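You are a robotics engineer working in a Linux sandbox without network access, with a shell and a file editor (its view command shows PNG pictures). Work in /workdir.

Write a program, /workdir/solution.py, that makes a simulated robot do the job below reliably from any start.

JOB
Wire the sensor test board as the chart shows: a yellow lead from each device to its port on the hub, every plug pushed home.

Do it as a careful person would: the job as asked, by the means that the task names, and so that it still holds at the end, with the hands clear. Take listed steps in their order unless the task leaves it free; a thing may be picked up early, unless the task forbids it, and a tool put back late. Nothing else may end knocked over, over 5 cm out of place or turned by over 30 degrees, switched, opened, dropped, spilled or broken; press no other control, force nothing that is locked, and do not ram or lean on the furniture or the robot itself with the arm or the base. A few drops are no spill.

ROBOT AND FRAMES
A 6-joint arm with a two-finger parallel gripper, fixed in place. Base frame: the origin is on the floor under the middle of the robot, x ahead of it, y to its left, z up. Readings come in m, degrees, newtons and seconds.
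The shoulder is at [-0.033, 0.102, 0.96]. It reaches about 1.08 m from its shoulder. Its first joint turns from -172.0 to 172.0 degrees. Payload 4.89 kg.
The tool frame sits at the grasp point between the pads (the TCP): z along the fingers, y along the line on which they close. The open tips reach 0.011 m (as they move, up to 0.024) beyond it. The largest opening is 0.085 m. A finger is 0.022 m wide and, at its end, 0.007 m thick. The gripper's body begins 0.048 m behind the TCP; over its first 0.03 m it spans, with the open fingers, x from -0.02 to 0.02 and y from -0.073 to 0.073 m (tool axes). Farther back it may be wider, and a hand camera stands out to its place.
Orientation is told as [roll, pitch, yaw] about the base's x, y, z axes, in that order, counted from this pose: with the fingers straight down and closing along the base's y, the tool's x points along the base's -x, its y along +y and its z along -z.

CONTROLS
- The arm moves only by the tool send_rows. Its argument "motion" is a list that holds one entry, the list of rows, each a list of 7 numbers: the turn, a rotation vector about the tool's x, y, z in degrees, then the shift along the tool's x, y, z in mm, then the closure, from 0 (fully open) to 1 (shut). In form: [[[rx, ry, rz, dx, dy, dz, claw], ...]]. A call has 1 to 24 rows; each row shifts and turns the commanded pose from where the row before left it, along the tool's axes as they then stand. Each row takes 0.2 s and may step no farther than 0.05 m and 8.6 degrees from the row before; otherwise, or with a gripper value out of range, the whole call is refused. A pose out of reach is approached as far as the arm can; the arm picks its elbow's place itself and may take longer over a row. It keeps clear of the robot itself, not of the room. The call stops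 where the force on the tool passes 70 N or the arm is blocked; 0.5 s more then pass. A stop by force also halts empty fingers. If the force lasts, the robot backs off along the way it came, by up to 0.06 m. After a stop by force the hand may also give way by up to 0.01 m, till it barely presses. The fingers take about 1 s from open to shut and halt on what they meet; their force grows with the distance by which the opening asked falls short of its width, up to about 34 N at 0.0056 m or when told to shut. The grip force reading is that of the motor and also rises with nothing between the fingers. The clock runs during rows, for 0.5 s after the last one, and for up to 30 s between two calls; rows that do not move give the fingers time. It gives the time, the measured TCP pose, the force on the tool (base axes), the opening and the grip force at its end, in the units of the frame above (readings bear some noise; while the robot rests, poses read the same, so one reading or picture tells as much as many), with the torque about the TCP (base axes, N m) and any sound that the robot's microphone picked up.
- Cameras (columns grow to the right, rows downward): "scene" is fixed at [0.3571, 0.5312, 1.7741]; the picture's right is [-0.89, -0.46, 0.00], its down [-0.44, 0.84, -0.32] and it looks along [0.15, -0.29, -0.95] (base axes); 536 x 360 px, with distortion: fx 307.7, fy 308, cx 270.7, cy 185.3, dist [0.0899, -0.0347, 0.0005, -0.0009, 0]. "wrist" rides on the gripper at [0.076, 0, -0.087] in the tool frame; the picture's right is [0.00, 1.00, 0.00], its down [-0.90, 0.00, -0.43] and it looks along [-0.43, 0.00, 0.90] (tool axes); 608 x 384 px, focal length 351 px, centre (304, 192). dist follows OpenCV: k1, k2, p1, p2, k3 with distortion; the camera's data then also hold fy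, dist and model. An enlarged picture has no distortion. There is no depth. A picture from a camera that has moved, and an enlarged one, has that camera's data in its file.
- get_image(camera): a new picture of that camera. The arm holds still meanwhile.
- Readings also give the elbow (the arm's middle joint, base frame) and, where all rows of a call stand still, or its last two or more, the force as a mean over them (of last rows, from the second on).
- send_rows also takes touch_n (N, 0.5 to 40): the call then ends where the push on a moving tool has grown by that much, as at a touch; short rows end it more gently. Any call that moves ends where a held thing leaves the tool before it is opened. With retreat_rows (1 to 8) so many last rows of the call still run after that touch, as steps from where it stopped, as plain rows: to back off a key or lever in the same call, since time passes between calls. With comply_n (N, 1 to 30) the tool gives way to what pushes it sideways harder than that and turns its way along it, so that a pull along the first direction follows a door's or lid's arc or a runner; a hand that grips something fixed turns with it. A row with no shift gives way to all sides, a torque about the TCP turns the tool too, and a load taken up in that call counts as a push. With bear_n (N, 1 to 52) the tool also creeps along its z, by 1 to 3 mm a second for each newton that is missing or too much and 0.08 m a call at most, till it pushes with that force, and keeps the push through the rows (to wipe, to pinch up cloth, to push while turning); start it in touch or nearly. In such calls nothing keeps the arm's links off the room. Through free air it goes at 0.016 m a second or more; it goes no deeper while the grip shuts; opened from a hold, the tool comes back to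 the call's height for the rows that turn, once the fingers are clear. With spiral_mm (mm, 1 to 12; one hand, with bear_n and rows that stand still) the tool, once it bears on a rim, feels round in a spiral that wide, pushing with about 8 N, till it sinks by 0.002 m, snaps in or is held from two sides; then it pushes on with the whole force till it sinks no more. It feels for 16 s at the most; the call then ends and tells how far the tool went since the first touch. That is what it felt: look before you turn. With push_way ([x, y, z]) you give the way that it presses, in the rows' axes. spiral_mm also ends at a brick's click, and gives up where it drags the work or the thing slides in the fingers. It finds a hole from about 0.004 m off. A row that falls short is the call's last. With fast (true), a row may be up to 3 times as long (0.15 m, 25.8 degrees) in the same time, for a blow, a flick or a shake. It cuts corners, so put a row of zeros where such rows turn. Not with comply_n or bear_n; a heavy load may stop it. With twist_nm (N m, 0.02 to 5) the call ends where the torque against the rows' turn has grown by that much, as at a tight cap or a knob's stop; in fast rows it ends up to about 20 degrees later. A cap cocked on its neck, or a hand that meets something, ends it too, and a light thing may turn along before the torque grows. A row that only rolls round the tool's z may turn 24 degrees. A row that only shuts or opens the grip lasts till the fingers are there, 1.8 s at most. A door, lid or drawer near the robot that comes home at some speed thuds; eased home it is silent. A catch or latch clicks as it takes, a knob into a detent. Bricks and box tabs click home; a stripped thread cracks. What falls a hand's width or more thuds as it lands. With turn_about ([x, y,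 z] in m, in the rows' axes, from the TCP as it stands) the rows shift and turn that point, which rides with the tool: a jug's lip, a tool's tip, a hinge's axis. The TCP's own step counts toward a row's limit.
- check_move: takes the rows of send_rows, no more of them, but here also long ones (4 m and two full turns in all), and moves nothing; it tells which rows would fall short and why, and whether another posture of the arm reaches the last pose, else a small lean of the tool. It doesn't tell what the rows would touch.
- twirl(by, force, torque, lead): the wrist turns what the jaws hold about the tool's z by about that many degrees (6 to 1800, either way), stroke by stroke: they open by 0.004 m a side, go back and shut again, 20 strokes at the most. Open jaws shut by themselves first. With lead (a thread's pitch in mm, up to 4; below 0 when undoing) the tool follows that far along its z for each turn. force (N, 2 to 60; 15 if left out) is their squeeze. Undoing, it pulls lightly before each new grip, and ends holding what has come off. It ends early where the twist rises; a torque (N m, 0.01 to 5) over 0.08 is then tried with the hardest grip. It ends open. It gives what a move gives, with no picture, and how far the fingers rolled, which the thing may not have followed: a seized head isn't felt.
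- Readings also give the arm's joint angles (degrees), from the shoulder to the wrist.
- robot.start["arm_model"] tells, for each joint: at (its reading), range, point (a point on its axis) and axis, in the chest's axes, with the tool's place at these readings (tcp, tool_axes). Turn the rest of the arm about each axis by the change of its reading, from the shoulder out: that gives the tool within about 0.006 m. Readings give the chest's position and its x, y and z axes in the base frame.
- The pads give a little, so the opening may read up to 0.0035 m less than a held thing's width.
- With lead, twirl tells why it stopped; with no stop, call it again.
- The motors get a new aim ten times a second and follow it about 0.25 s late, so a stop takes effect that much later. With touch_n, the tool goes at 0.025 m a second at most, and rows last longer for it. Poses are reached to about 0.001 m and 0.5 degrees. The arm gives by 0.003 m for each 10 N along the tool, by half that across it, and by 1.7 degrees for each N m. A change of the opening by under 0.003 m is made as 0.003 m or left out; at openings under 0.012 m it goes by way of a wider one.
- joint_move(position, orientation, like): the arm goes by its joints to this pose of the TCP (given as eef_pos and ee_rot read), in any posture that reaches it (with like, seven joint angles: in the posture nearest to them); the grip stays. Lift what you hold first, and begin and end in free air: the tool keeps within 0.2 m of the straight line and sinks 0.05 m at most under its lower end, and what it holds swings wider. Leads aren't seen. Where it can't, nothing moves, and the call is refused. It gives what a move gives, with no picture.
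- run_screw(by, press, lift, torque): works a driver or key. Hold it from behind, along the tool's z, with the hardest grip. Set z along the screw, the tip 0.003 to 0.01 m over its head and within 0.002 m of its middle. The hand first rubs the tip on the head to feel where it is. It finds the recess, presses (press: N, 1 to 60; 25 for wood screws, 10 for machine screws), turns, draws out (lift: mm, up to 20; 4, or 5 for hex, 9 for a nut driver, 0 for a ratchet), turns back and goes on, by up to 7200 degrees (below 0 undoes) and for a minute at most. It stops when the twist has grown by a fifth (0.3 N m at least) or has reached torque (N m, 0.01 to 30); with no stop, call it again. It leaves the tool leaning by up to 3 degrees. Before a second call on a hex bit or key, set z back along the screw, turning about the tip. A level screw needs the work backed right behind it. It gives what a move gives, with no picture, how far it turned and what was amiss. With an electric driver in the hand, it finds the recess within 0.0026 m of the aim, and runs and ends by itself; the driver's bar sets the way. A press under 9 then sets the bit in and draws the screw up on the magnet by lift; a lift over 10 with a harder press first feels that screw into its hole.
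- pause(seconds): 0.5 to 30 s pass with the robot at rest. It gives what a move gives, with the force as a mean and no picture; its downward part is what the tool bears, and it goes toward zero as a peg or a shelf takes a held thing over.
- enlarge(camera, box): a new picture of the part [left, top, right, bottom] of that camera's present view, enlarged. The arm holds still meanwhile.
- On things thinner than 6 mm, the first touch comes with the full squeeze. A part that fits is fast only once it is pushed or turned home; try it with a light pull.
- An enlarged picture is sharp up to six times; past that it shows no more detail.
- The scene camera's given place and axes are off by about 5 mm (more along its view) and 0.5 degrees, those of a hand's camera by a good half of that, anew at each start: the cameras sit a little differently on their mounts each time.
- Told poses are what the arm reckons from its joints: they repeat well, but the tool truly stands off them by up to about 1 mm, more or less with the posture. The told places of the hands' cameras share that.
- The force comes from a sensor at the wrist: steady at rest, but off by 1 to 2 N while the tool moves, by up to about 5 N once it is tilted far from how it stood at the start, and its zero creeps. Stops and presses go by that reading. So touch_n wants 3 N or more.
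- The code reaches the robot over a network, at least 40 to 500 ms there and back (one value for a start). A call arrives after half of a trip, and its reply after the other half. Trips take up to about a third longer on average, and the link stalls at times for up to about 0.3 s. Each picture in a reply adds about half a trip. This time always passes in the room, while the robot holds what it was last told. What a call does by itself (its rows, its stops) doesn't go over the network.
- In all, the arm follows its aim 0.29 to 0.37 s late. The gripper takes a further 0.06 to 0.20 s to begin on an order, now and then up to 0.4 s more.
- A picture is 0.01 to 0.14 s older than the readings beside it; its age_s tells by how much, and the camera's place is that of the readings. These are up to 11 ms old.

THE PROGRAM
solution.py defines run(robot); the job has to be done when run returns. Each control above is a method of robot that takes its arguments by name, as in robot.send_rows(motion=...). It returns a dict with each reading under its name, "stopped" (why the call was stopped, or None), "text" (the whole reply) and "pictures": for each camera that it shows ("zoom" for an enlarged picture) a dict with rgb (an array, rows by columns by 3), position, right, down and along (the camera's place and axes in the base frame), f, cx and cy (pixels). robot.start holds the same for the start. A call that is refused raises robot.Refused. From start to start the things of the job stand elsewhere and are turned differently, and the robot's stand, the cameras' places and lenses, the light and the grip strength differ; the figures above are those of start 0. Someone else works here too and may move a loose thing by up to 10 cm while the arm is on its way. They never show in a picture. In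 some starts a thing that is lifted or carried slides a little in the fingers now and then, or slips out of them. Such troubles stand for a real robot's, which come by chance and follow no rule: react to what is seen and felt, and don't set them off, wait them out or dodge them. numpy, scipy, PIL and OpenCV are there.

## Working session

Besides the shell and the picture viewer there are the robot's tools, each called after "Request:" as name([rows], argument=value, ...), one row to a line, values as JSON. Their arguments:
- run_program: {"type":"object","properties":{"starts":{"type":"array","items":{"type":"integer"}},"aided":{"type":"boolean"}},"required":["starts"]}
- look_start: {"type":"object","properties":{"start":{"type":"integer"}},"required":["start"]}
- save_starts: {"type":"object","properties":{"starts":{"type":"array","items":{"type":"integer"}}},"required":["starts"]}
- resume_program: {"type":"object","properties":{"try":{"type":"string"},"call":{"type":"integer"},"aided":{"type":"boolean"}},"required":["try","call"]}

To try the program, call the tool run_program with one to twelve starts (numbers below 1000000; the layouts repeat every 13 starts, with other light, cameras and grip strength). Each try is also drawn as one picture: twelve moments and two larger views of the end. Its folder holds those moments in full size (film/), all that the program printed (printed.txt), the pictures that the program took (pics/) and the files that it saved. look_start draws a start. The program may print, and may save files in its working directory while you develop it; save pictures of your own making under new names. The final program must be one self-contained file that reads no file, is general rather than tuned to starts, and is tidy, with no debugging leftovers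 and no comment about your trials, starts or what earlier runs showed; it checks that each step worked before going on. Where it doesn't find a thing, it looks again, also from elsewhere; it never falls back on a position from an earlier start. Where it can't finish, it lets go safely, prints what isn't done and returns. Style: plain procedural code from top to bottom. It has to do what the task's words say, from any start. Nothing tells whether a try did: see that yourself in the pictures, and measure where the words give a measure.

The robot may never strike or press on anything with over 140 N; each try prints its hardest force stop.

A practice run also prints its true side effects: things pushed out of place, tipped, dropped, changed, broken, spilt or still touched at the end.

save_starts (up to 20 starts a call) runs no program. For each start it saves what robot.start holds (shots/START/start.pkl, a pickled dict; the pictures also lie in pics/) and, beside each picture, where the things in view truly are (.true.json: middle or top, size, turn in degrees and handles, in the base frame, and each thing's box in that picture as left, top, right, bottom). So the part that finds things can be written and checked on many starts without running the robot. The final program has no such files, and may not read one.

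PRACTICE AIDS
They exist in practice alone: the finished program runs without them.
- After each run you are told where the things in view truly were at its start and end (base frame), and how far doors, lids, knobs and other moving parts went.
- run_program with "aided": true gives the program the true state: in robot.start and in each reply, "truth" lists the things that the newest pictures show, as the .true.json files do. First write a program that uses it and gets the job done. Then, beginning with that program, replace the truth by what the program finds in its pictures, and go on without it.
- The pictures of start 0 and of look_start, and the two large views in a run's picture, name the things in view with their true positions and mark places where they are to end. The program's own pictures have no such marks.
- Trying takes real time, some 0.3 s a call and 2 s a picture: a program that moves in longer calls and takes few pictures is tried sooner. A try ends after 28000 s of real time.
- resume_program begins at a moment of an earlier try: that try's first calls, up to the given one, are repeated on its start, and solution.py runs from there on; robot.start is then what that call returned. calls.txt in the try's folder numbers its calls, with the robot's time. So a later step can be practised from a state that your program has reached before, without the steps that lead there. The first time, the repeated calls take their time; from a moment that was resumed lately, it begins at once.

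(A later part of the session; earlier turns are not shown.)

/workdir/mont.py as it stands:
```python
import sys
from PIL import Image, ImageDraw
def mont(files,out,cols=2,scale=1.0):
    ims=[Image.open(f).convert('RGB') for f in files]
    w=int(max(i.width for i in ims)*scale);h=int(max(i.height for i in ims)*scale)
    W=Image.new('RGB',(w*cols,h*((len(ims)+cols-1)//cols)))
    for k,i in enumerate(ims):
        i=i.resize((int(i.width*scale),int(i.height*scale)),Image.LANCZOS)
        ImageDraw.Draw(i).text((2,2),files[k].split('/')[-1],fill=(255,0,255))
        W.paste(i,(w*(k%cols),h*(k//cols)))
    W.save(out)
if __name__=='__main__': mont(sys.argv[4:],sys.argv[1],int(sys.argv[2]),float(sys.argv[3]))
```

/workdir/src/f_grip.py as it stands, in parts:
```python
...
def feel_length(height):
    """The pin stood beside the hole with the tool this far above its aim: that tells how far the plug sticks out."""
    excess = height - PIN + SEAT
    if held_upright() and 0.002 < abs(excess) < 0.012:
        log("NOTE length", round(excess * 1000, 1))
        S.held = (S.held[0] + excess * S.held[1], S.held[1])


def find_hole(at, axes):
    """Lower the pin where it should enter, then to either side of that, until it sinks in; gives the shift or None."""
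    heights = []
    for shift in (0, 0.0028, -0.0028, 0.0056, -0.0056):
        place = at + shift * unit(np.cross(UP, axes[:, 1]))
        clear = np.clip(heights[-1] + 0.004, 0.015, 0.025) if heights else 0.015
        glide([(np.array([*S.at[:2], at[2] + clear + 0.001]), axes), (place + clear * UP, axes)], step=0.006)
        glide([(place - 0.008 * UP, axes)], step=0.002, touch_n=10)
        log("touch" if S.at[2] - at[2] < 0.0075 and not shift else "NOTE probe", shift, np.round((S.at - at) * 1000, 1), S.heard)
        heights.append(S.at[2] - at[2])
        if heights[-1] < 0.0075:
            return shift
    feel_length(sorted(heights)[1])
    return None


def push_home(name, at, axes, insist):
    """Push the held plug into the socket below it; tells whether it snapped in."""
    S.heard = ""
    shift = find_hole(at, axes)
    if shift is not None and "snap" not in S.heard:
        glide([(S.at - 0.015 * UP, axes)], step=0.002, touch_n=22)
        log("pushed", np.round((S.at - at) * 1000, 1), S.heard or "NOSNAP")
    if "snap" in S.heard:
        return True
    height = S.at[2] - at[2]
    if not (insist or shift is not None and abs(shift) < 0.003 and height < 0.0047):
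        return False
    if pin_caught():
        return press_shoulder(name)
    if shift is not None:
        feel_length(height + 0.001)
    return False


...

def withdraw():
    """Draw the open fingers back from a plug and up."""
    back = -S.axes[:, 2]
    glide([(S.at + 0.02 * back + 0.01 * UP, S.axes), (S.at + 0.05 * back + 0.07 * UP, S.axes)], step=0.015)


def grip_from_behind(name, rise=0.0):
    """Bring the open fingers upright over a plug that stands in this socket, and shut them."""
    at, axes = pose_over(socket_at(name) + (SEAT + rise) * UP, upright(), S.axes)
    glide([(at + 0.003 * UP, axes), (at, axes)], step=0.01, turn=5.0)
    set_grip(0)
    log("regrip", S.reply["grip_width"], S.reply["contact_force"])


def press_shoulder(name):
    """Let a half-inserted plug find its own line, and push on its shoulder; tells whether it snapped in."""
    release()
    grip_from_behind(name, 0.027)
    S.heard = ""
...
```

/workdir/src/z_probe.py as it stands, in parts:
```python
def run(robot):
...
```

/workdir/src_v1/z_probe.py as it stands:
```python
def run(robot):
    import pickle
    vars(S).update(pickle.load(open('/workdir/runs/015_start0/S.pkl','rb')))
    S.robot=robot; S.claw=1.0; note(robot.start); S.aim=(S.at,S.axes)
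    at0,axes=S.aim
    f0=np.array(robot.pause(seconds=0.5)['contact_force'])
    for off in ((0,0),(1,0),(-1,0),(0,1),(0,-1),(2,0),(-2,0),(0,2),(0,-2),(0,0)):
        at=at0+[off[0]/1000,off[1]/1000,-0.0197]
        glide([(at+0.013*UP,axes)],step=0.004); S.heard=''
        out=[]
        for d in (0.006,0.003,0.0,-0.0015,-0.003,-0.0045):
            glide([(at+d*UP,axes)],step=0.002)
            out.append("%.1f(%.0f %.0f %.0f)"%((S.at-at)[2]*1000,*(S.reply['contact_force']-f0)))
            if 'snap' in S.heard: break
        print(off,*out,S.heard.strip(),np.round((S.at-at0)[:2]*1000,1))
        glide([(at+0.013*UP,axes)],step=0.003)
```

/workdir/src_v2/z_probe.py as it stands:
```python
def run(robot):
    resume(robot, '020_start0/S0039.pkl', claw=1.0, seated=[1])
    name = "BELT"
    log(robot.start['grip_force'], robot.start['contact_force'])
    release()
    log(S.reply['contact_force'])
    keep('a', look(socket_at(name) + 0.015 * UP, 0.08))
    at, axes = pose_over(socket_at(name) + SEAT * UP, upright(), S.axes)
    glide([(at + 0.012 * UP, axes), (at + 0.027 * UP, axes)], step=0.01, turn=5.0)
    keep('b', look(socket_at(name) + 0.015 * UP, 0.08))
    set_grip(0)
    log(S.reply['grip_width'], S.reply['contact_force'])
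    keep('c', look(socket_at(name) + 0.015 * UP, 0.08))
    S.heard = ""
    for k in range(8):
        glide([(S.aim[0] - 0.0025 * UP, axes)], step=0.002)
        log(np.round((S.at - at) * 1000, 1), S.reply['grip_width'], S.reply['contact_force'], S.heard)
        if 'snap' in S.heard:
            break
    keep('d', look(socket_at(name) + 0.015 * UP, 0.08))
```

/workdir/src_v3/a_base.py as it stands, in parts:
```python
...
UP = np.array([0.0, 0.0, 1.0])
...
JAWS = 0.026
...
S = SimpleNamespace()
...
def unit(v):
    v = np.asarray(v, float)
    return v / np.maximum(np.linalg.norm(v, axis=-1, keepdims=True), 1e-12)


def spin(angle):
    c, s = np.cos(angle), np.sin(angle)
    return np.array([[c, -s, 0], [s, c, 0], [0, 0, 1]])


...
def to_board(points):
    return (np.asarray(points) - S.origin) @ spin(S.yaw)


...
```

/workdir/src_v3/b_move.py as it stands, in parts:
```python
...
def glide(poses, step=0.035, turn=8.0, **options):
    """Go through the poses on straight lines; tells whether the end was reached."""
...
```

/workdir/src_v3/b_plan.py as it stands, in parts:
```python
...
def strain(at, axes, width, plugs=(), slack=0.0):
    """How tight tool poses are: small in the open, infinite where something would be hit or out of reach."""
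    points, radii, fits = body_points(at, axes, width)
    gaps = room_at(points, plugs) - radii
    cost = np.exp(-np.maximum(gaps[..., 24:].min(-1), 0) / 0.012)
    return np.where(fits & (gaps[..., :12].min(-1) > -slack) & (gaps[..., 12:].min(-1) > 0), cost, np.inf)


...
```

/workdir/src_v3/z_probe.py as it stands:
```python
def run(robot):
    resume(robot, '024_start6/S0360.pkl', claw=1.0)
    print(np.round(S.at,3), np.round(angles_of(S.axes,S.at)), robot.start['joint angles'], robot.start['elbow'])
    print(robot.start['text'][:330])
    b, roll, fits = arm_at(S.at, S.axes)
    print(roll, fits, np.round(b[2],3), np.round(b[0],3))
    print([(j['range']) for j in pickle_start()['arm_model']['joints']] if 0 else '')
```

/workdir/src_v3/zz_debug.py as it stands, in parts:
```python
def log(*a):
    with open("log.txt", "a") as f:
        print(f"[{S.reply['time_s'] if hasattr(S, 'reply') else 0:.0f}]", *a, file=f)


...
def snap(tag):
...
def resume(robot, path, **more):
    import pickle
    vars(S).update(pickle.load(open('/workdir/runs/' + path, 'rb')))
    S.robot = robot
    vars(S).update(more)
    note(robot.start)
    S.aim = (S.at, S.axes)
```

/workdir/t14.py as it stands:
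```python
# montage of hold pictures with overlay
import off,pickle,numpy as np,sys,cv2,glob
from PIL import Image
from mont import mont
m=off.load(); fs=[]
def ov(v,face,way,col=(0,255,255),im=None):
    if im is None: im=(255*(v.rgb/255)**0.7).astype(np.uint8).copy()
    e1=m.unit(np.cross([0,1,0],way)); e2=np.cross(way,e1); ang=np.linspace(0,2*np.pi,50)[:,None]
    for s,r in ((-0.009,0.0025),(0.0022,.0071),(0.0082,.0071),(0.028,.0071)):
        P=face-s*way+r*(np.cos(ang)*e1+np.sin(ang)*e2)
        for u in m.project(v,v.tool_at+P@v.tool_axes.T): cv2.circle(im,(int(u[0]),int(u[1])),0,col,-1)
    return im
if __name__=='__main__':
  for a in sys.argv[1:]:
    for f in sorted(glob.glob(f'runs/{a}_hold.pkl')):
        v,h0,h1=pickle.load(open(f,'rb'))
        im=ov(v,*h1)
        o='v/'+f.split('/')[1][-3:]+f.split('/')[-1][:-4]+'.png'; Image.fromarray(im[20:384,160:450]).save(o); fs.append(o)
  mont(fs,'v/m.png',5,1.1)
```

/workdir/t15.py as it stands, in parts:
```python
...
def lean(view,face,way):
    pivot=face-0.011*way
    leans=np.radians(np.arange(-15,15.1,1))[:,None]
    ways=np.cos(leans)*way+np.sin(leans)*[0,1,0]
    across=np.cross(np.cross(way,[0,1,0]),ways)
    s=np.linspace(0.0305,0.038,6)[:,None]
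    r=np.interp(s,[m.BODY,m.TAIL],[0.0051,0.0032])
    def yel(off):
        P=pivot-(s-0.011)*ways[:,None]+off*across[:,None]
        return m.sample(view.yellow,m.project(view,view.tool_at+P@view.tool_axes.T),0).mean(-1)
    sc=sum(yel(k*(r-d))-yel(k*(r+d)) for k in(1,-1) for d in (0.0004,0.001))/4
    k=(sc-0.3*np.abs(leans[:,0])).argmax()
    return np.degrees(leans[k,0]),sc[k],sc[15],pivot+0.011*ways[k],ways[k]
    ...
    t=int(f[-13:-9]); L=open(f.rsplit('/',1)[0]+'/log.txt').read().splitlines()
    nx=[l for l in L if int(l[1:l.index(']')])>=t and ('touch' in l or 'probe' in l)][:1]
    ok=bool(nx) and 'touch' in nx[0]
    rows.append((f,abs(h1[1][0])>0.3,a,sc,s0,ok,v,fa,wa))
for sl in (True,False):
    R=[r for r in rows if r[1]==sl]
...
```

View /workdir/v/m.png

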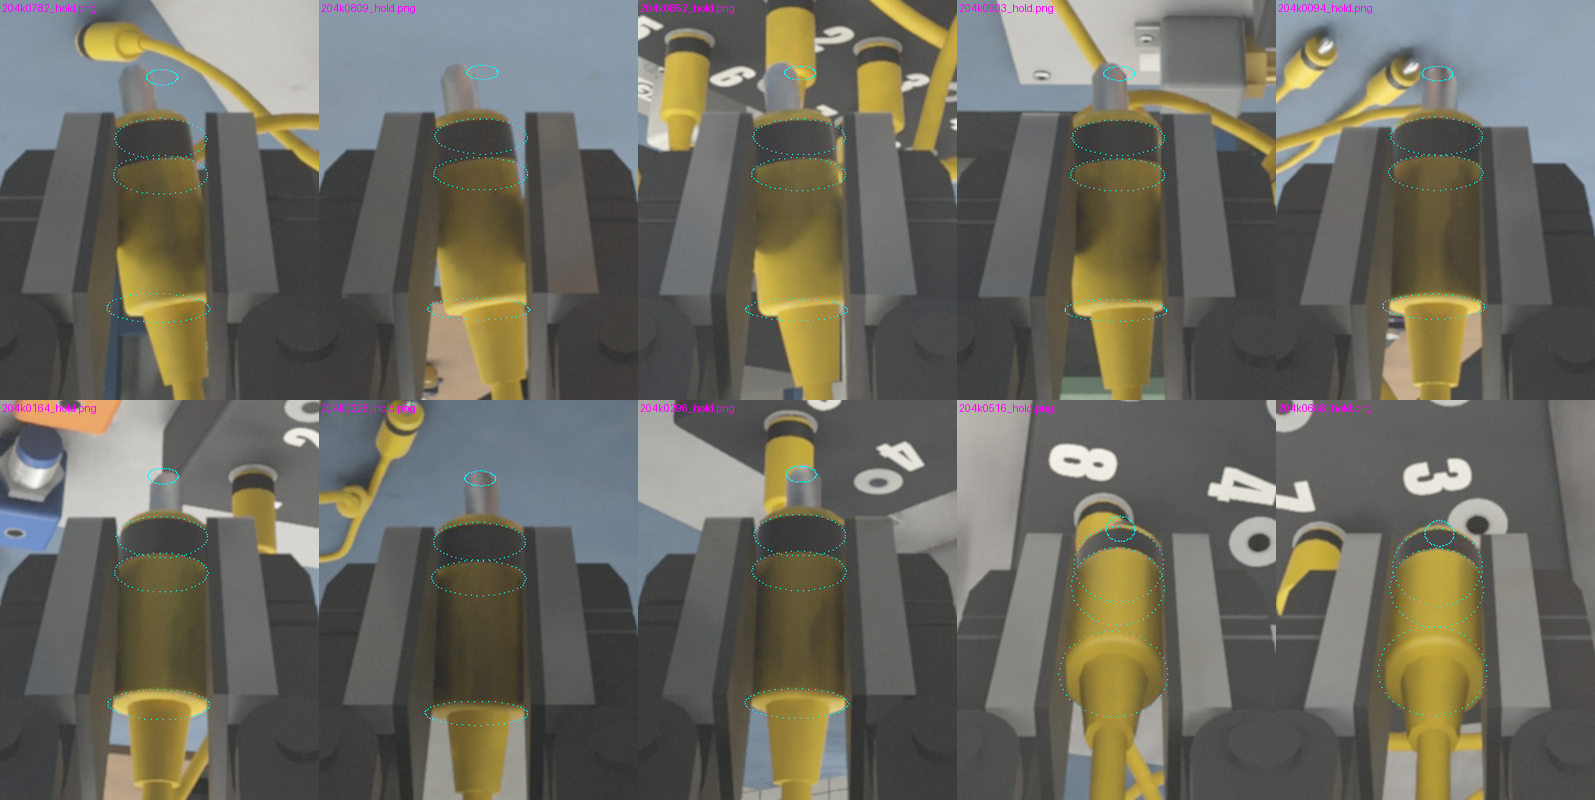

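```bash
cd /workdir && sed -i "s/nx=\[l for l in L if int/nx=[l for l in L if re.match(r'\\\\[\\\\d+\\\\]',l) and int/" t15.py && python3 t15.py
```

```text
slanted 237 first ok 216
  0 92 85 0.39 0.79
  1 115 113 0.33 0.81
  2 15 14 0.46 0.76
  3 3 1 0.49 0.72
  4 2 1 0.4 0.56
  6 2 0 0.54 0.66
  7 1 0 0.76 0.76
  8 4 1 0.38 0.51
  9 1 0 0.17 0.17
  10 1 0 0.36 0.36
  11 1 1 0.4 0.4
upright 106 first ok 100
  0 28 27 0.28 0.46
  1 38 37 0.3 0.44
  2 3 3 0.36 0.37
  3 2 2 0.43 0.45
  4 2 2 0.38 0.43
  5 2 1 0.44 0.45
  6 1 1 0.38 0.38
  7 8 7 0.38 0.47
  8 14 13 0.3 0.48
  9 6 5 0.33 0.43
  10 1 1 0.5 0.5
  11 1 1 0.44 0.44
```

View /workdir/v/m.png

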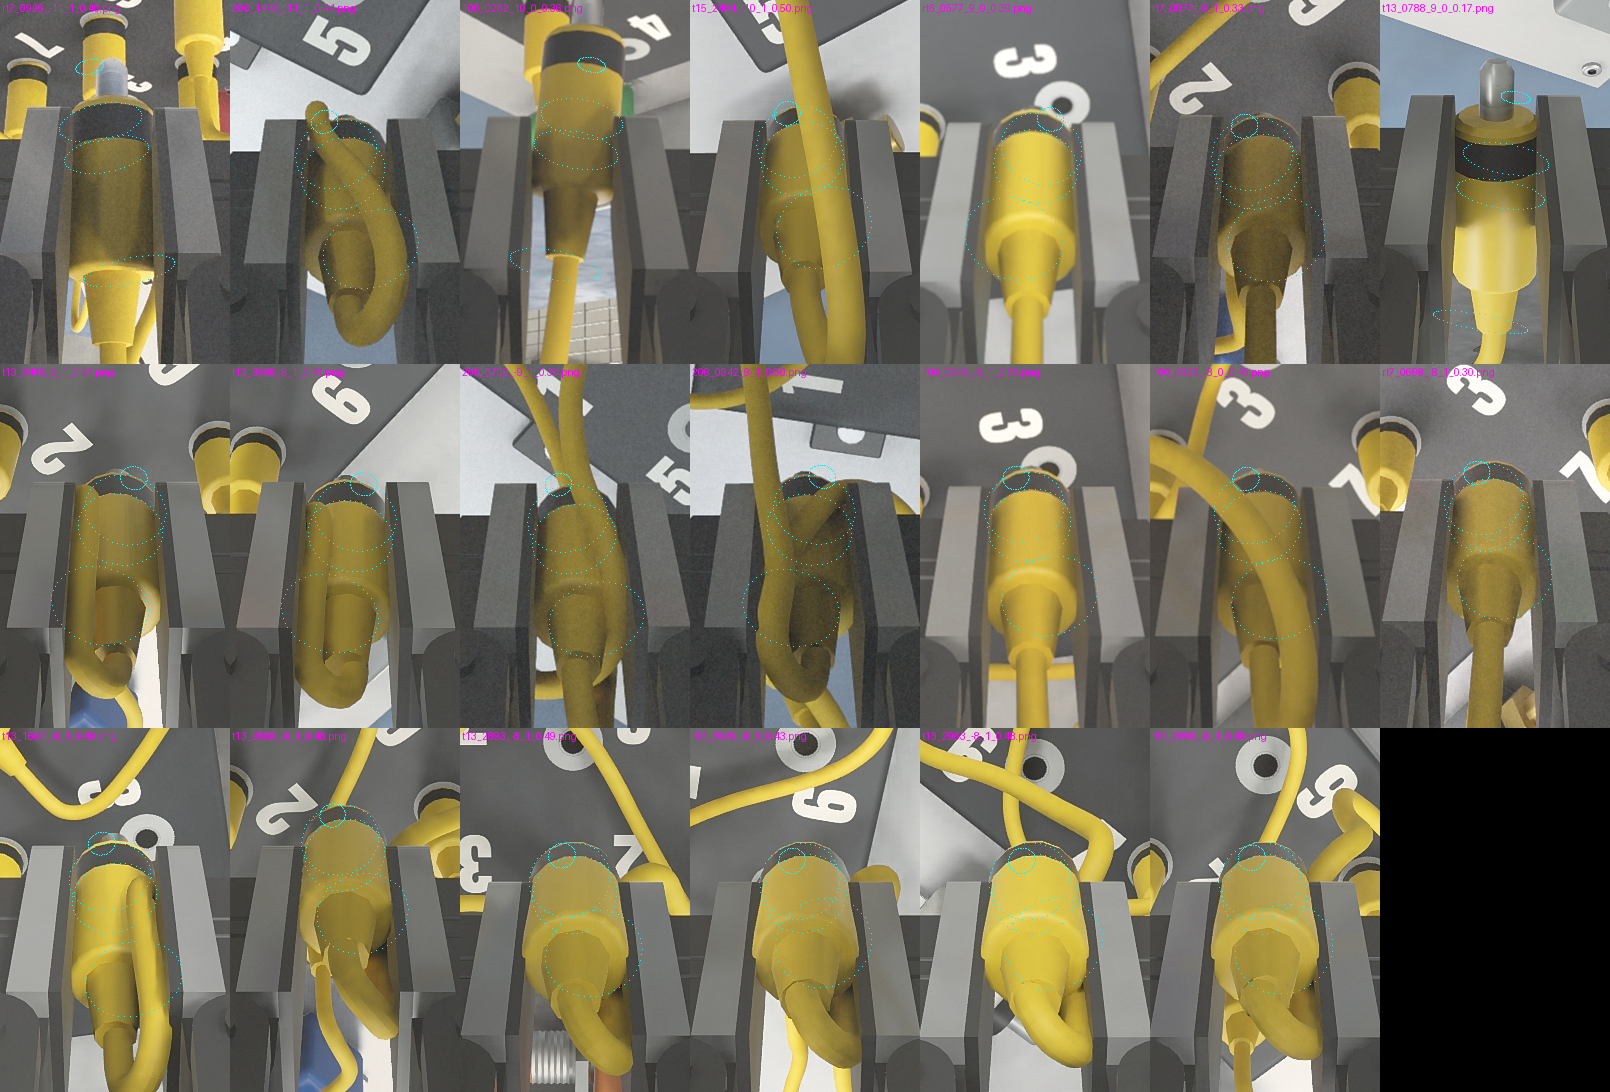

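```bash
cd /workdir && python3 - <<'E'
s=open('t15.py').read()
s=s.replace("sc=sum(yel(k*(r-d))-yel(k*(r+d)) for k in(1,-1) for d in (0.0004,0.001))/4","sc=np.minimum(*(yel(k*(r-0.0007))-yel(k*(r+0.0007)) for k in (1,-1)))")
s=s.replace("(sc-0.3*np.abs(leans[:,0]))","sc")
s=s.replace("for sl in (True,False)","rows=[r for r in rows if r[1]]\nfor sl in (True,)")
s=s.replace("[:20]","[:14]+[r for r in rows if not r[5] and abs(r[2])<2][:7]")
open('t15.py','w').write(s)
E
python3 t15.py
```

```text
slanted 237 first ok 216
  0 90 81 0.05 0.95
  1 115 114 0.25 0.96
  2 12 11 0.33 0.91
  3 4 2 0.29 0.41
  4 3 3 0.0 0.15
  5 2 1 0.13 0.21
  6 2 0 0.41 0.58
  7 1 0 0.8 0.8
  8 1 0 0.83 0.83
  9 1 0 0.31 0.31
  10 1 0 0.08 0.08
  11 2 1 0.04 0.09
  12 2 2 0.0 0.0
  15 1 1 0.0 0.0
```

View /workdir/v/m.png

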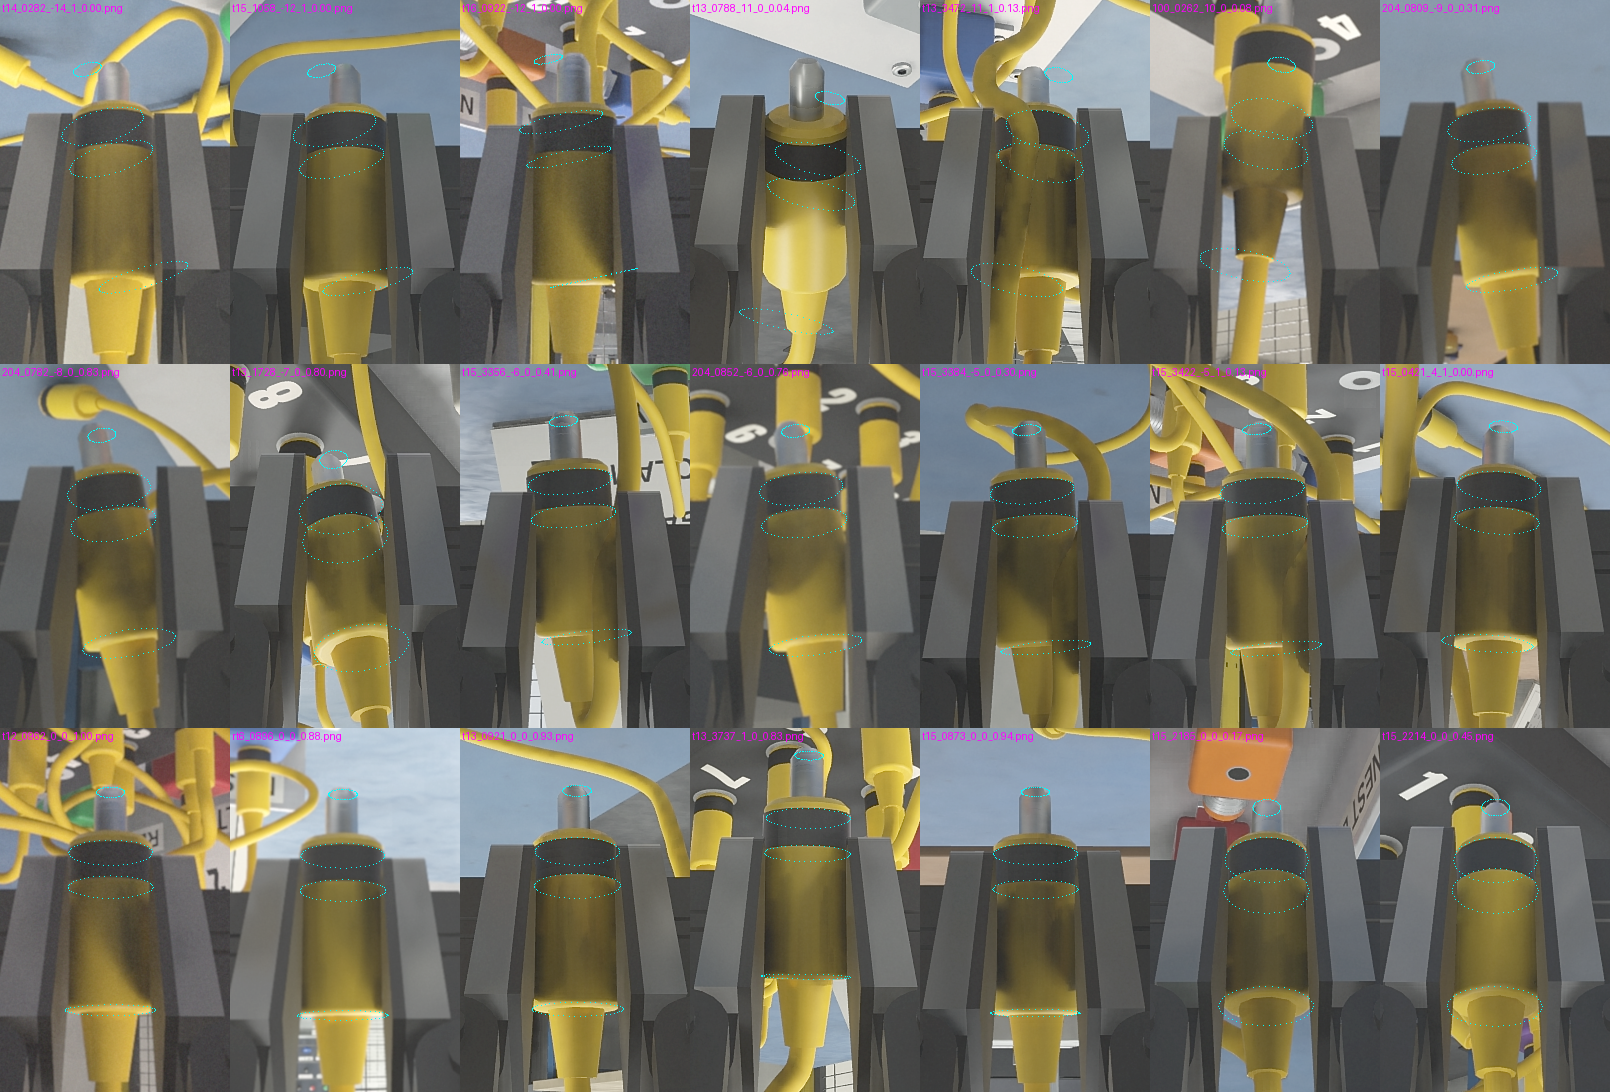

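```bash
cd /workdir && grep -h closed runs/02[3-9]_*/log.txt | awk '{printf "%.4f\n",$3}' | sort | uniq -c | awk '{printf "%s:%s ",$2,$1}'; echo; grep -E "closed|grip slant" runs/029_start204/log.txt | sed -n '19,24p'; awk -F'[][]' '$2>1650 && $2<1790' runs/028_start13/log.txt | cut -c1-150 | grep -vE "found|side"; awk -F'[][]' '$2>3300 && $2<3480' runs/028_start15/log.txt | cut -c1-150| grep -vE "found|side"
```

```text
0.0000:2 0.0135:14 0.0136:33 0.0137:30 0.0139:38 0.0140:240 0.0141:54 0.0143:2 0.0145:1 
[698] grip slant 40 [47. 43.  7.] [-0.052 -0.21  -0.032] [-0.74 -0.66 -0.11]
[708] closed 0.0141 41.7 [5.1, -1.3, 6.5]
[747] grip slant 30 [-72.  47. -38.] [-0.017  0.286 -0.029] [-0.77  0.64 -0.1 ]
[760] closed 0.0141 41.7 [5.3, -2.5, 2.9]
[974] grip slant 40 [-99.  22.  10.] [-0.009  0.139 -0.024] [ 0.26  0.85 -0.46]
[986] closed 0.0141 41.5 [-1.5, 0.6, 1.3]
[1665] insert 2 0.37 [-100.    0.    0.]
[1667] hold [-0.5 -1.   2. ] [-0.73  0.89  0.06]
[1669] hole 0.96 [-0.4  0.4  0. ]
[1674] touch 0 [ 0.3 -0.1  7.5] 
[1677] pushed [0.5 0.4 2.9] snap
[1698] tethered [  9. -20.  -3.] True False
[1698] tethered [  9. -20.  -3.] True False
[1707] grip slant 25 [126.  46. -37.] [ 0.09  -0.2   -0.031] [ 0.92 -0.34 -0.2 ]
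[1712] recheck (0.82, array([-0.1,  0.6,  0.1]))
[1715] recheck (0.9, array([-0.1, -0.7, -0. ]))
[1719] closed 0.014 26.4 [1.0, -5.2, 3.1]
[1721] insert CLAMP 0.06 [ 60. -25.   0.]
[1728] hold [-1.5 -1.  -6. ] [-0.67  0.73  0.2 ]
[1731] hole -0.11 [-2.2  2.2  0. ]
[1735] NOTE probe 0 [-0.5 -1.4 11.1] 
[1739] NOTE probe 0.0028 [-1.9 -1.5 11.2] 
[1742] NOTE probe -0.0028 [ 2.3  1.9 11.8] 
[1746] NOTE probe 0.0056 [-2.9 -4.5 11.6] 
[1750] NOTE probe -0.0056 [ 2.4  4.8 11.5] 
[1752] insert CLAMP 0.33 [110. -19.  -0.]
[1756] hold [-0.7  0.   4. ] [-0.91  0.7   0.4 ]
[1758] hole -0.12 [ 2.2 -2.2  0. ]
[1763] STOPPED stopped in row 7: the force on the tool changed by as much as was aske [0.1, 1.0, 1.0]
[1768] NOTE swept 0.012 3.0
[1772] NOTE probe 0 [ 0.  -0.3 11.7] 
[1775] NOTE probe 0.0028 [ 1.2 -3.   7. ] 
[1778] pushed [ 2.8 -5.8  1.7] snap
[1785] ===== NEST A
[3302] grip slant 45 [ 9. 37. 12.] [-0.002 -0.196 -0.031] [-0.99  0.   -0.12]
[3308] recheck (0.86, array([ 0.2, -0.5,  0. ]))
[3310] recheck (0.85, array([ 0. , -0.2,  0. ]))
[3314] closed 0.0139 36.1 [0.8, 1.8, 5.0]
[3318] STOPPED stopped in row 4: the force on the tool changed by as much as was aske [0.5, -0.2, 1.4]
[3354] insert CLAMP 0.22 [-20. -45.   0.]
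[3356] drift [-0.3 -1.6 -3.9]
[3356] hold [ 2. -1. -4.] [-0.91  0.64  0.27]
[3358] hole 0.36 [-0.2  0.4  0. ]
[3363] NOTE probe 0 [-0.   0.6  9.2] 
[3366] NOTE probe 0.0028 [-3.4 -0.1 10.6] 
[3370] NOTE probe -0.0028 [ 1.7 -0.7 10.3] 
[3374] NOTE probe 0.0056 [-4.7  1.9 10.8] 
[3378] NOTE probe -0.0056 [ 4.8 -1.5 10.4] 
[3380] insert CLAMP 0.31 [-70. -41.  -0.]
[3384] hold [ 0.3 -1.   0. ] [-0.99  0.61  0.23]
[3386] hole 0.82 [-0.2  0.4  0. ]
[3390] STOPPED stopped in row 8: the force on the tool changed by as much as was aske [0.8, 1.9, 1.1]
[3395] NOTE swept 0.012 1.2
[3399] NOTE probe 0 [-0.2 -0.  10.1] 
[3403] NOTE probe 0.0028 [-1.8  2.9 10.1] 
[3406] NOTE probe -0.0028 [ 1.1 -1.8  9.8] 
[3410] NOTE probe 0.0056 [-2.2  4.6  9.9] 
[3414] NOTE probe -0.0056 [ 2.1 -5.1 10.1] 
[3416] insert CLAMP 1.04 [ 50. -41.  -0.]
[3422] hold [0. 0. 0.] [-0.92  0.74  0.42]
[3424] hole -0.06 [1.6 2.2 0. ]
[3429] STOPPED stopped in row 8: the force on the tool changed by as much as was aske [-2.0, -0.3, 0.6]
[3433] NOTE swept 0.006 1.3
[3438] touch 0 [-1.6 -1.1  5.8] 
[3440] pushed [-2.4 -2.   3.9] NOSNAP
[3444] NOTE caught [-2.7  9.6]
[3452] regrip 0.0072 [-1.7, 0.2, 0.6]
[3454] SHOULDER  0.0577
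[3464] regrip 0.0145 [-3.9, 3.5, 6.0]
[3467] insert CLAMP 0.49 [-120.    0.    0.]
[3475] hold [ 9.  2. -2.] [-0.64  0.86  0.1 ]
[3477] hole 0.86 [0.2 0.  0. ]
```

```bash
cd /workdir && cat src/z_probe.py; sed -n '312,322p' runs/029_start206/calls.txt | cut -c1-200; awk -F'[][]' '$2>540 && $2<680' runs/029_start206/log.txt | cut -c1-150| grep -vE "found|side"; grep -l "HEARD.*pop" runs/0*/log.txt | wc -l; for f in runs/02[3-9]*/log.txt; do grep -B1 -A1 "HEARD.*pop" $f | grep -v "^--" | awk -v f=$f '/HEARD/{getline n; if (n !~ /pulled/) print f, p, "|", $0, "|", n} {p=$0}' ; done | cut -c1-220
```

```text
def run(robot):
    resume(robot, '026_start100/S0944.pkl', pairs={"NEST A":3,"NEST B":5,"BELT":1,"READY":7,"AIR":6,"GATE":8,"CLAMP":2}, shunned=[], setbacks=0)
    S.stray = on_board(0.03, 0.227, -0.031)
    try:
        finish_lead("NEST A", 3)
    except Trouble as t:
        log("TROUBLE", t)
    snap("end")
    log("SEATED", len(S.seated))
312 572.0 s send_rows
313 572.3 s enlarge
314 573.9 s send_rows
315 576.4 s send_rows
316 579.0 s send_rows
317 580.1 s send_rows
318 581.3 s send_rows
319 583.8 s send_rows
320 587.1 s send_rows
321 587.3 s enlarge
322 587.7 s enlarge
[547] insert CLAMP 0.15 [-50. -30.  -0.]
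[548] hold [ 1.2 -0.6  2. ] [-0.95  0.72  0.56]
[551] hole 0.83 [0. 0. 0.]
[555] touch 0 [ 0.7 -1.1  4.3] 
[558] pushed [ 0.7 -1.  -0.4] snap
[564] regrip 0.0141 [-0.1, -1.2, 0.1]
[566] HEARD pop
[566] pulled pop 
[566] insert 2 0.37 [-100.    0.    0.]
[570] hold [-0.1 -1.  -2.9] [-0.53  0.77  0.14]
[572] hole 0.96 [ 0.2 -0.2  0. ]
[576] touch 0 [ 0.7 -0.7  4.8] 
[579] pushed [ 0.7 -0.7  0.1] snap
[584] HEARD pop
[587] HEARD thud
[605] grip slant 25 [122.  44. -13.] [ 0.059 -0.203 -0.032] [ 0.66 -0.67 -0.34]
[609] recheck (0.94, array([-0.2, -0.9, -0.2]))
[611] recheck (0.93, array([-0.4, -0.2,  0. ]))
[614] closed 0.0137 29.9 [-0.2, 1.8, 0.8]
[616] insert CLAMP 0.06 [ 60. -25.  -0.]
[622] hold [1.8 0.6 2. ] [-0.93  0.6   0.62]
[625] hole 0.76 [0.  0.2 0. ]
[629] touch 0 [ 0.4 -0.7  5.7] 
[632] pushed [ 0.6 -1.1  0.9] snap
[640] drift [-0.8 -4.6  2.1]
[653] check [1, 'BELT', 8, 'GATE', 5, 'NEST B', 7, 'READY', 2, 'CLAMP'] [[9, 4, 9, 9, 9, 9, 9, 9, 9, 9], [9, 3, 7, 9, 9, 9, 9, 9, 9, 9], [9, 4, 9, 9, 
[653] ===== BELT
[653] landing [-0.071  0.298 -0.031]
[665] TROUBLE the fingers did not get down to the seated plug
[670] ===== BELT
[670] landing [-0.038  0.309 -0.031]
26
runs/023_start7/log.txt [804] PUT DOWN 6.24 [-0.004 -0.271 -0.031] [-0.1  -0.99  0.  ] | [813] HEARD pop | [824] found [(-1, -22, -3, -93, 28, 0.97)]
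runs/023_start7/log.txt [1976] closed 0.014 28.2 [-1.0, -2.9, 2.7] | [1978] HEARD pop | [2006] insert NEST B 0.3 [120. -25.   0.]
runs/024_start6/log.txt [1295] STOPPED stopped in row 5: the force on the tool changed by as much as was aske [1.0, -6.1, -4.3] | [1302] HEARD pop | [1317] insert AIR 0.2 [ 60. -35.  -0.]
runs/024_start6/log.txt [1805] STOPPED stopped in row 10: the force on the tool changed by as much as was ask [1.4, 0.5, 1.0] | [1807] HEARD pop | [1809] STOPPED stopped in row 7: the force on the tool changed by as much
runs/024_start6/log.txt [1830] TROUBLE the plug slipped out of the fingers | [1833] HEARD pop | [1858] check [8, 'GATE', 5, 'NEST B', 7, 'READY', 2, 'CLAMP', 3, 'NEST A', 6, 'AIR'] [[9, 9, 9, 8, 9, 9, 9, 9, 9, 9, 0, 0], 
runs/026_start100/log.txt [1008] pulled   | [1012] HEARD pop | [1012] STOPPED stopped in row 15: the force on the tool changed by as much as was ask [1.1, 1.2, -2.2]
runs/026_start100/log.txt [1030] STOPPED stopped in row 4: the force on the tool changed by as much as was aske [-1.7, 2.9, -6.3] | [1036] HEARD pop | [1040] STOPPED stopped in row 17: the force on the tool changed by as
runs/028_start13/log.txt [650] TROUBLE the lead is caught | [655] HEARD pop | [657] STOPPED stopped in row 6: the force on the tool changed by as much as was aske [0.9, -4.3, 0.6]
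runs/028_start13/log.txt [759] STOPPED stopped in row 11: the force on the tool changed by as much as was ask [1.0, -0.6, -1.5] | [764] HEARD pop | [786] insert 5 0.33 [120. -25.   0.]
runs/028_start13/log.txt [2054] PUT DOWN 3.72 [-0.07   0.22  -0.031] [-0. -1.  0.] | [2059] HEARD pop | [2073] HEARD thud
runs/028_start13/log.txt [2588] closed 0.0137 26.8 [0.2, -1.5, 0.8] | [2614] HEARD pop | [2625] insert NEST A 0.23 [160. -35.   0.]
runs/028_start13/log.txt [3305] STOPPED stopped in row 3: the force on the tool changed by as much as was aske [-1.8, 0.8, 3.4] | [3312] HEARD pop | [3312] STOPPED stopped in row 22: the force on the tool changed by as m
runs/028_start13/log.txt [3334] TROUBLE the lead is caught | [3339] HEARD pop | [3341] STOPPED stopped in row 3: the force on the tool changed by as much as was aske [2.5, -3.3, 2.7]
runs/028_start13/log.txt [3830] STOPPED stopped in row 7: the force on the tool changed by as much as was aske [-3.6, -0.2, -2.2] | [3843] HEARD pop | [3843] STOPPED stopped in row 8: the force on the tool changed by as 
runs/028_start14/log.txt [1715] TROUBLE the lead is caught | [1720] HEARD pop, pop | [1722] STOPPED stopped in row 4: the force on the tool changed by as much as was aske [-0.3, 1.0, 1.1]
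runs/028_start15/log.txt [549] TROUBLE the lead is caught | [553] HEARD pop, pop | [579] check [1, 'BELT', 8, 'GATE'] [[0, 0, 9, 8], [8, 0, 7, 9], [0, 0, 9, 9]]
runs/028_start15/log.txt [1911] STOPPED stopped in row 9: the force on the tool changed by as much as was aske [1.4, -3.0, -4.5] | [1925] HEARD pop | [1941] insert NEST A 0.26 [130. -25.   0.]
runs/028_start15/log.txt [2041] TROUBLE the fingers did not get down to the seated plug | [2047] HEARD pop | [2063] check [8, 'GATE', 5, 1, 'BELT', 7, 'READY', 2, 'CLAMP', 3] [[9, 8, 9, 9, 9, 9, 9, 1, 9, 9], [8, 9, 9, 9,
runs/028_start15/log.txt [2327] pushed [-0.6  0.5  1.2] snap | [2332] HEARD pop | [2350] check [8, 'GATE', 5, 1, 'BELT', 7, 'READY', 'CLAMP', 3, 'NEST A'] [[9, 8, 9, 9, 9, 9, 9, 9, 9, 0], [8, 9, 9, 9, 9, 9, 9, 9, 7, 0], 
runs/028_start15/log.txt [2737] TROUBLE the lead is caught | [2742] HEARD pop | [2745] STOPPED stopped in row 7: the force on the tool changed by as much as was aske [-1.0, 0.7, 1.8]
runs/028_start15/log.txt [3138] STOPPED stopped in row 8: the force on the tool changed by as much as was aske [-3.9, 1.1, -3.7] | [3154] HEARD pop | [3170] insert NEST A 0.33 [160. -35.   0.]
runs/029_start206/log.txt [579] pushed [ 0.7 -0.7  0.1] snap | [584] HEARD pop | [587] HEARD thud
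runs/029_start206/log.txt [702] insert 1 0.68 [130.   0.   0.] | [709] HEARD pop | [709] hold [ 0.1 -2.   2.1] [-0.66  0.25 -0.12]
runs/029_start206/log.txt [2472] STOPPED stopped in row 16: the force on the tool changed by as much as was ask [0.1, 1.3, -1.5] | [2482] HEARD pop | [2500] insert BELT 0.29 [120. -30.   0.]
```

```bash
cd /workdir && python3 - <<'E'
import re
p='src/f_grip.py'; s=open(p).read()
a=s.index('def withdraw():'); b=s.index('def grip_from_behind')
s=s[:a]+'''def withdraw():
    """Draw the open fingers back from a plug and up; where a cord lies over the hand, slip out from under it."""
    back, low = -S.axes[:, 2], S.at[2] + 0.03
    path = [S.at + 0.02 * back + 0.01 * UP, S.at + 0.05 * back + 0.07 * UP]
    for k in range(5):
        top = np.array([*path[-1][:2], max(path[-1][2], S.table + 0.17)])
        if glide([(place, S.axes) for place in (*path, top)], step=0.004, touch_n=4.5 + 0.3 * k) or "reach" in S.halt:
            return
        log("NOTE hooked", np.round(to_board(S.at), 3), S.reply["contact_force"], S.reply["ft_torque"])
        lower = np.array([*S.at[:2], max(S.at[2] - 0.03, min(S.at[2], low))])
        aside = lower - 0.05 * spin(2.4 * k) @ unit(S.axes[:, 0] * [1, 1, 0])
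        glide([(lower, S.axes)], step=0.01)
        if np.isfinite(strain(aside, S.axes, JAWS)):
            glide([(aside, S.axes)], step=0.004, touch_n=4)
        path = [S.at]


'''+s[b:]
a=s.index('def find_hole'); b=s.index('def push_home')
s=s[:a]+'''def find_hole(at, axes):
    """Lower the pin where it should enter, then round that place, until it sinks in; gives how far off, or None."""
    heights = []
    frame = np.array([unit(np.cross(UP, axes[:, 1])), unit(axes[:, 1] * [1, 1, 0])])
    for shift in 0.0028 * np.array([(0, 0), (1, 0), (-1, 0), (0, 1), (0, -1), (2, 0), (-2, 0)]):
        place = at + shift @ frame
        clear = np.clip(heights[-1] + 0.004, 0.015, 0.025) if heights else 0.015
        glide([(np.array([*S.at[:2], at[2] + clear + 0.001]), axes), (place + clear * UP, axes)], step=0.006)
        glide([(place - 0.008 * UP, axes)], step=0.002, touch_n=10)
        log("touch" if S.at[2] - at[2] < 0.0075 and not shift.any() else "NOTE probe", shift.sum(), np.round((S.at - at) * 1000, 1), S.heard)
        heights.append(S.at[2] - at[2])
        if heights[-1] < 0.0075:
            return np.linalg.norm(shift)
    feel_length(sorted(heights)[1])
    return None


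'''+s[b:]
s=s.replace("shift is not None and abs(shift) < 0.003","shift is not None and shift < 0.003")
open(p,'w').write(s)
open('src/z_probe.py','w').write('''def run(robot):
    resume(robot, '029_start206/S0504.pkl')
    S.seated.append(2)
    S.held = None
    S.claw = 1 - JAWS / 0.085
    snap("before")
    withdraw()
    snap("end")
    log("SEATED", len(S.seated), S.heard)
''')
E
python3 build.py z_probe.py
```

```text
(no output)
```

Request:
resume_program(try="runs/029_start206", call=318, aided=true)

```text
start 206: the program ran to its end; ended at 618 s after 16 calls; force stops 0; side effects: tb lead0 is still touched; tb lead6 is still touched; picture: runs/030_start206/film.png
truly, at the start (base frame, m): yellow lead middle [0.455, 0.565, 0.743]; yellow plug middle [0.46, 0.464, 0.747], turned 21.0 degrees; yellow plug middle [0.499, 0.474, 0.747], turned -175.0 degrees; yellow lead middle [0.557, 0.567, 0.743]; yellow plug middle [0.546, 0.466, 0.747], turned 12.0 degrees; yellow plug middle [0.586, 0.47, 0.747], turned 176.0 degrees; yellow lead middle [0.689, 0.573, 0.743]; yellow plug middle [0.629, 0.491, 0.747], turned -18.0 degrees; yellow plug middle [0.665, 0.474, 0.747], turned 146.0 degrees; yellow lead middle [0.769, 0.582, 0.743]; yellow plug middle [0.72, 0.493, 0.747], turned -11.0 degrees; yellow plug middle [0.757, 0.481, 0.747], turned 153.0 degrees; yellow lead middle [0.56, -0.144, 0.743]; yellow plug middle [0.496, -0.064, 0.747], turned 36.0 degrees; yellow plug middle [0.532, -0.046, 0.747], turned -166.0 degrees; yellow lead middle [0.656, -0.14, 0.743]
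truly, at the end (base frame, m): yellow lead middle [0.621, 0.199, 0.876]; yellow plug middle [0.644, 0.164, 0.793], turned -109.0 degrees; yellow plug middle [0.578, 0.275, 0.793], turned -79.0 degrees; yellow lead middle [0.626, 0.271, 0.818]; yellow plug middle [0.534, 0.276, 0.793], turned -113.0 degrees; yellow plug middle [0.645, 0.255, 0.792], turned 150.0 degrees; yellow lead middle [0.689, 0.573, 0.743]; yellow plug middle [0.629, 0.491, 0.747], turned -18.0 degrees; yellow plug middle [0.665, 0.474, 0.747], turned 146.0 degrees; yellow lead middle [0.769, 0.582, 0.743]; yellow plug middle [0.72, 0.493, 0.747], turned -11.0 degrees; yellow plug middle [0.757, 0.481, 0.747], turned 153.0 degrees; yellow lead middle [0.614, 0.139, 0.819]; yellow plug middle [0.533, 0.188, 0.792], turned -80.0 degrees; yellow lead middle [0.524, 0.138, 0.837]; yellow plug middle [0.533, 0.144, 0.792], turned -69.0 degrees
```

```bash
cd /workdir && cat runs/030_start206/log.txt | cut -c1-200; python3 mont.py v/m.png 2 1.2 runs/030_start206/s*.png
```

```text
[586] STOPPED stopped in row 16: the force on the tool changed by as much as was ask [-0.1, -0.5, -2.2]
[586] NOTE hooked [0.023 0.02  0.088] [-0.1, -0.5, -2.2] [0.1, 0.09, -0.01]
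[594] STOPPED stopped in row 9: the force on the tool changed by as much as was aske [0.5, 0.2, -2.6]
[594] NOTE hooked [ 0.015 -0.027  0.084] [0.5, 0.2, -2.6] [0.09, 0.13, 0.03]
[601] STOPPED stopped in row 9: the force on the tool changed by as much as was aske [-1.2, -0.6, -2.7]
[601] NOTE hooked [0.053 0.001 0.084] [-1.2, -0.6, -2.7] [0.08, -0.02, -0.01]
[609] STOPPED stopped in row 11: the force on the tool changed by as much as was ask [0.4, -0.7, -3.4]
[609] NOTE hooked [0.006 0.006 0.09 ] [0.4, -0.7, -3.4] [0.1, 0.15, 0.03]
[616] STOPPED stopped in row 8: the force on the tool changed by as much as was aske [-0.2, 1.2, -4.3]
[616] NOTE hooked [ 0.039 -0.031  0.081] [-0.2, 1.2, -4.3] [0.05, 0.12, 0.03]
[618] SEATED 9 snap
```

View /workdir/v/m.png

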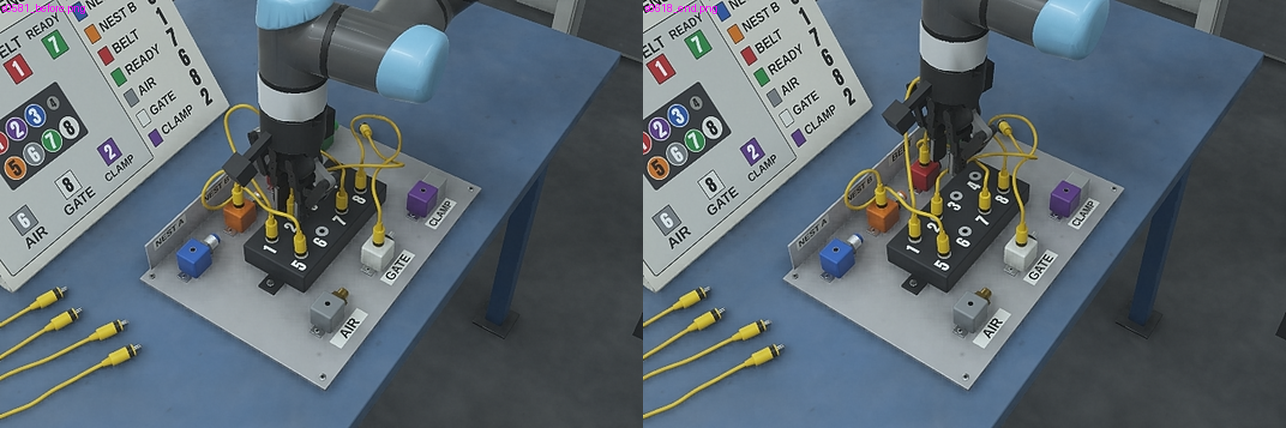

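```bash
cd /workdir && python3 - <<'E'
p='src/f_grip.py'; s=open(p).read()
a=s.index('def withdraw():'); b=s.index('def grip_from_behind')
s=s[:a]+'''def duck(k):
    """Slip out from under a cord: dip the camera's side of the hand, or another, and back away from that side."""
    side = spin(k * np.pi / 2) @ unit(S.axes[:, 0] * [1, 1, 0])
    tilted = Rotation.from_rotvec(0.7 * np.cross(UP, side)).as_matrix() @ S.axes
    poses = [(S.at - 0.02 * UP, S.axes), (S.at - 0.06 * side, tilted), (S.at - 0.13 * side + 0.01 * UP, tilted)]
    if all(np.isfinite(strain(*pose, JAWS)) for pose in poses):
        glide(poses, step=0.004, turn=2.0, touch_n=4.5)
        log("NOTE ducked", k, S.halt[:30])
        snap("duck")


def withdraw():
    """Draw the open fingers back from a plug and up, without pulling on a cord that lies over the hand."""
    back = -S.axes[:, 2]
    path = [S.at + 0.02 * back + 0.01 * UP, S.at + 0.05 * back + 0.07 * UP]
    for k in (0, 1, -1, None):
        top = np.array([*path[-1][:2], max(path[-1][2], S.table + 0.17)])
        if glide([(place, S.axes) for place in (*path, top)], step=0.004, touch_n=5) or "reach" in S.halt or k is None:
            return
        log("NOTE hooked", np.round(to_board(S.at), 3), S.reply["contact_force"], S.reply["ft_torque"])
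        duck(k)
        path = [S.at]


'''+s[b:]
open(p,'w').write(s)
E
python3 build.py z_probe.py
```

```text
(no output)
```

Request:
resume_program(try="runs/029_start206", call=318, aided=true)

```text
start 206: the program ran to its end; ended at 613 s after 13 calls; force stops 0; side effects: none; picture: runs/031_start206/film.png
truly, at the start (base frame, m): yellow lead middle [0.455, 0.565, 0.743]; yellow plug middle [0.46, 0.464, 0.747], turned 21.0 degrees; yellow plug middle [0.499, 0.474, 0.747], turned -175.0 degrees; yellow lead middle [0.557, 0.567, 0.743]; yellow plug middle [0.546, 0.466, 0.747], turned 12.0 degrees; yellow plug middle [0.586, 0.47, 0.747], turned 176.0 degrees; yellow lead middle [0.689, 0.573, 0.743]; yellow plug middle [0.629, 0.491, 0.747], turned -18.0 degrees; yellow plug middle [0.665, 0.474, 0.747], turned 146.0 degrees; yellow lead middle [0.769, 0.582, 0.743]; yellow plug middle [0.72, 0.493, 0.747], turned -11.0 degrees; yellow plug middle [0.757, 0.481, 0.747], turned 153.0 degrees; yellow lead middle [0.56, -0.144, 0.743]; yellow plug middle [0.496, -0.064, 0.747], turned 36.0 degrees; yellow plug middle [0.532, -0.046, 0.747], turned -166.0 degrees; yellow lead middle [0.656, -0.14, 0.743]
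truly, at the end (base frame, m): yellow lead middle [0.624, 0.212, 0.878]; yellow plug middle [0.644, 0.165, 0.793], turned -111.0 degrees; yellow plug middle [0.578, 0.275, 0.793], turned -79.0 degrees; yellow lead middle [0.626, 0.271, 0.818]; yellow plug middle [0.534, 0.276, 0.793], turned -113.0 degrees; yellow plug middle [0.645, 0.255, 0.792], turned 150.0 degrees; yellow lead middle [0.689, 0.573, 0.743]; yellow plug middle [0.629, 0.491, 0.747], turned -18.0 degrees; yellow plug middle [0.665, 0.474, 0.747], turned 146.0 degrees; yellow lead middle [0.769, 0.582, 0.743]; yellow plug middle [0.72, 0.493, 0.747], turned -11.0 degrees; yellow plug middle [0.757, 0.481, 0.747], turned 153.0 degrees; yellow lead middle [0.613, 0.138, 0.82]; yellow plug middle [0.645, 0.075, 0.792], turned 168.0 degrees; yellow plug middle [0.533, 0.188, 0.792], turned -80.0 degrees; yellow lead middle [0.509, 0.133, 0.839]
```

```bash
cd /workdir && cat runs/031_start206/log.txt | cut -c1-200; python3 mont.py v/m.png 2 1.2 runs/031_start206/s*.png
```

```text
[586] STOPPED stopped in row 16: the force on the tool changed by as much as was ask [-0.2, -0.5, -2.6]
[586] NOTE hooked [0.023 0.02  0.089] [-0.2, -0.5, -2.6] [0.11, 0.1, -0.01]
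[596] STOPPED stopped in row 17: the force on the tool changed by as much as was ask [0.2, 1.6, -0.6]
[596] NOTE ducked 0 stopped in row 17: the force o
[598] STOPPED stopped in row 4: the force on the tool changed by as much as was aske [0.3, 2.6, -2.3]
[598] NOTE hooked [ 0.004 -0.08   0.097] [0.3, 2.6, -2.3] [-0.22, 0.17, 0.06]
[602] STOPPED stopped in row 15: the force on the tool changed by as much as was ask [-0.1, 2.1, -1.4]
[602] NOTE ducked 1 stopped in row 15: the force o
[604] STOPPED stopped in row 4: the force on the tool changed by as much as was aske [0.1, 2.1, -2.8]
[604] NOTE hooked [ 0.023 -0.084  0.086] [0.1, 2.1, -2.8] [-0.2, 0.17, -0.02]
[609] STOPPED stopped in row 21: the force on the tool changed by as much as was ask [1.9, 0.0, -1.0]
[609] NOTE ducked -1 stopped in row 21: the force o
[613] SEATED 9 snap
```

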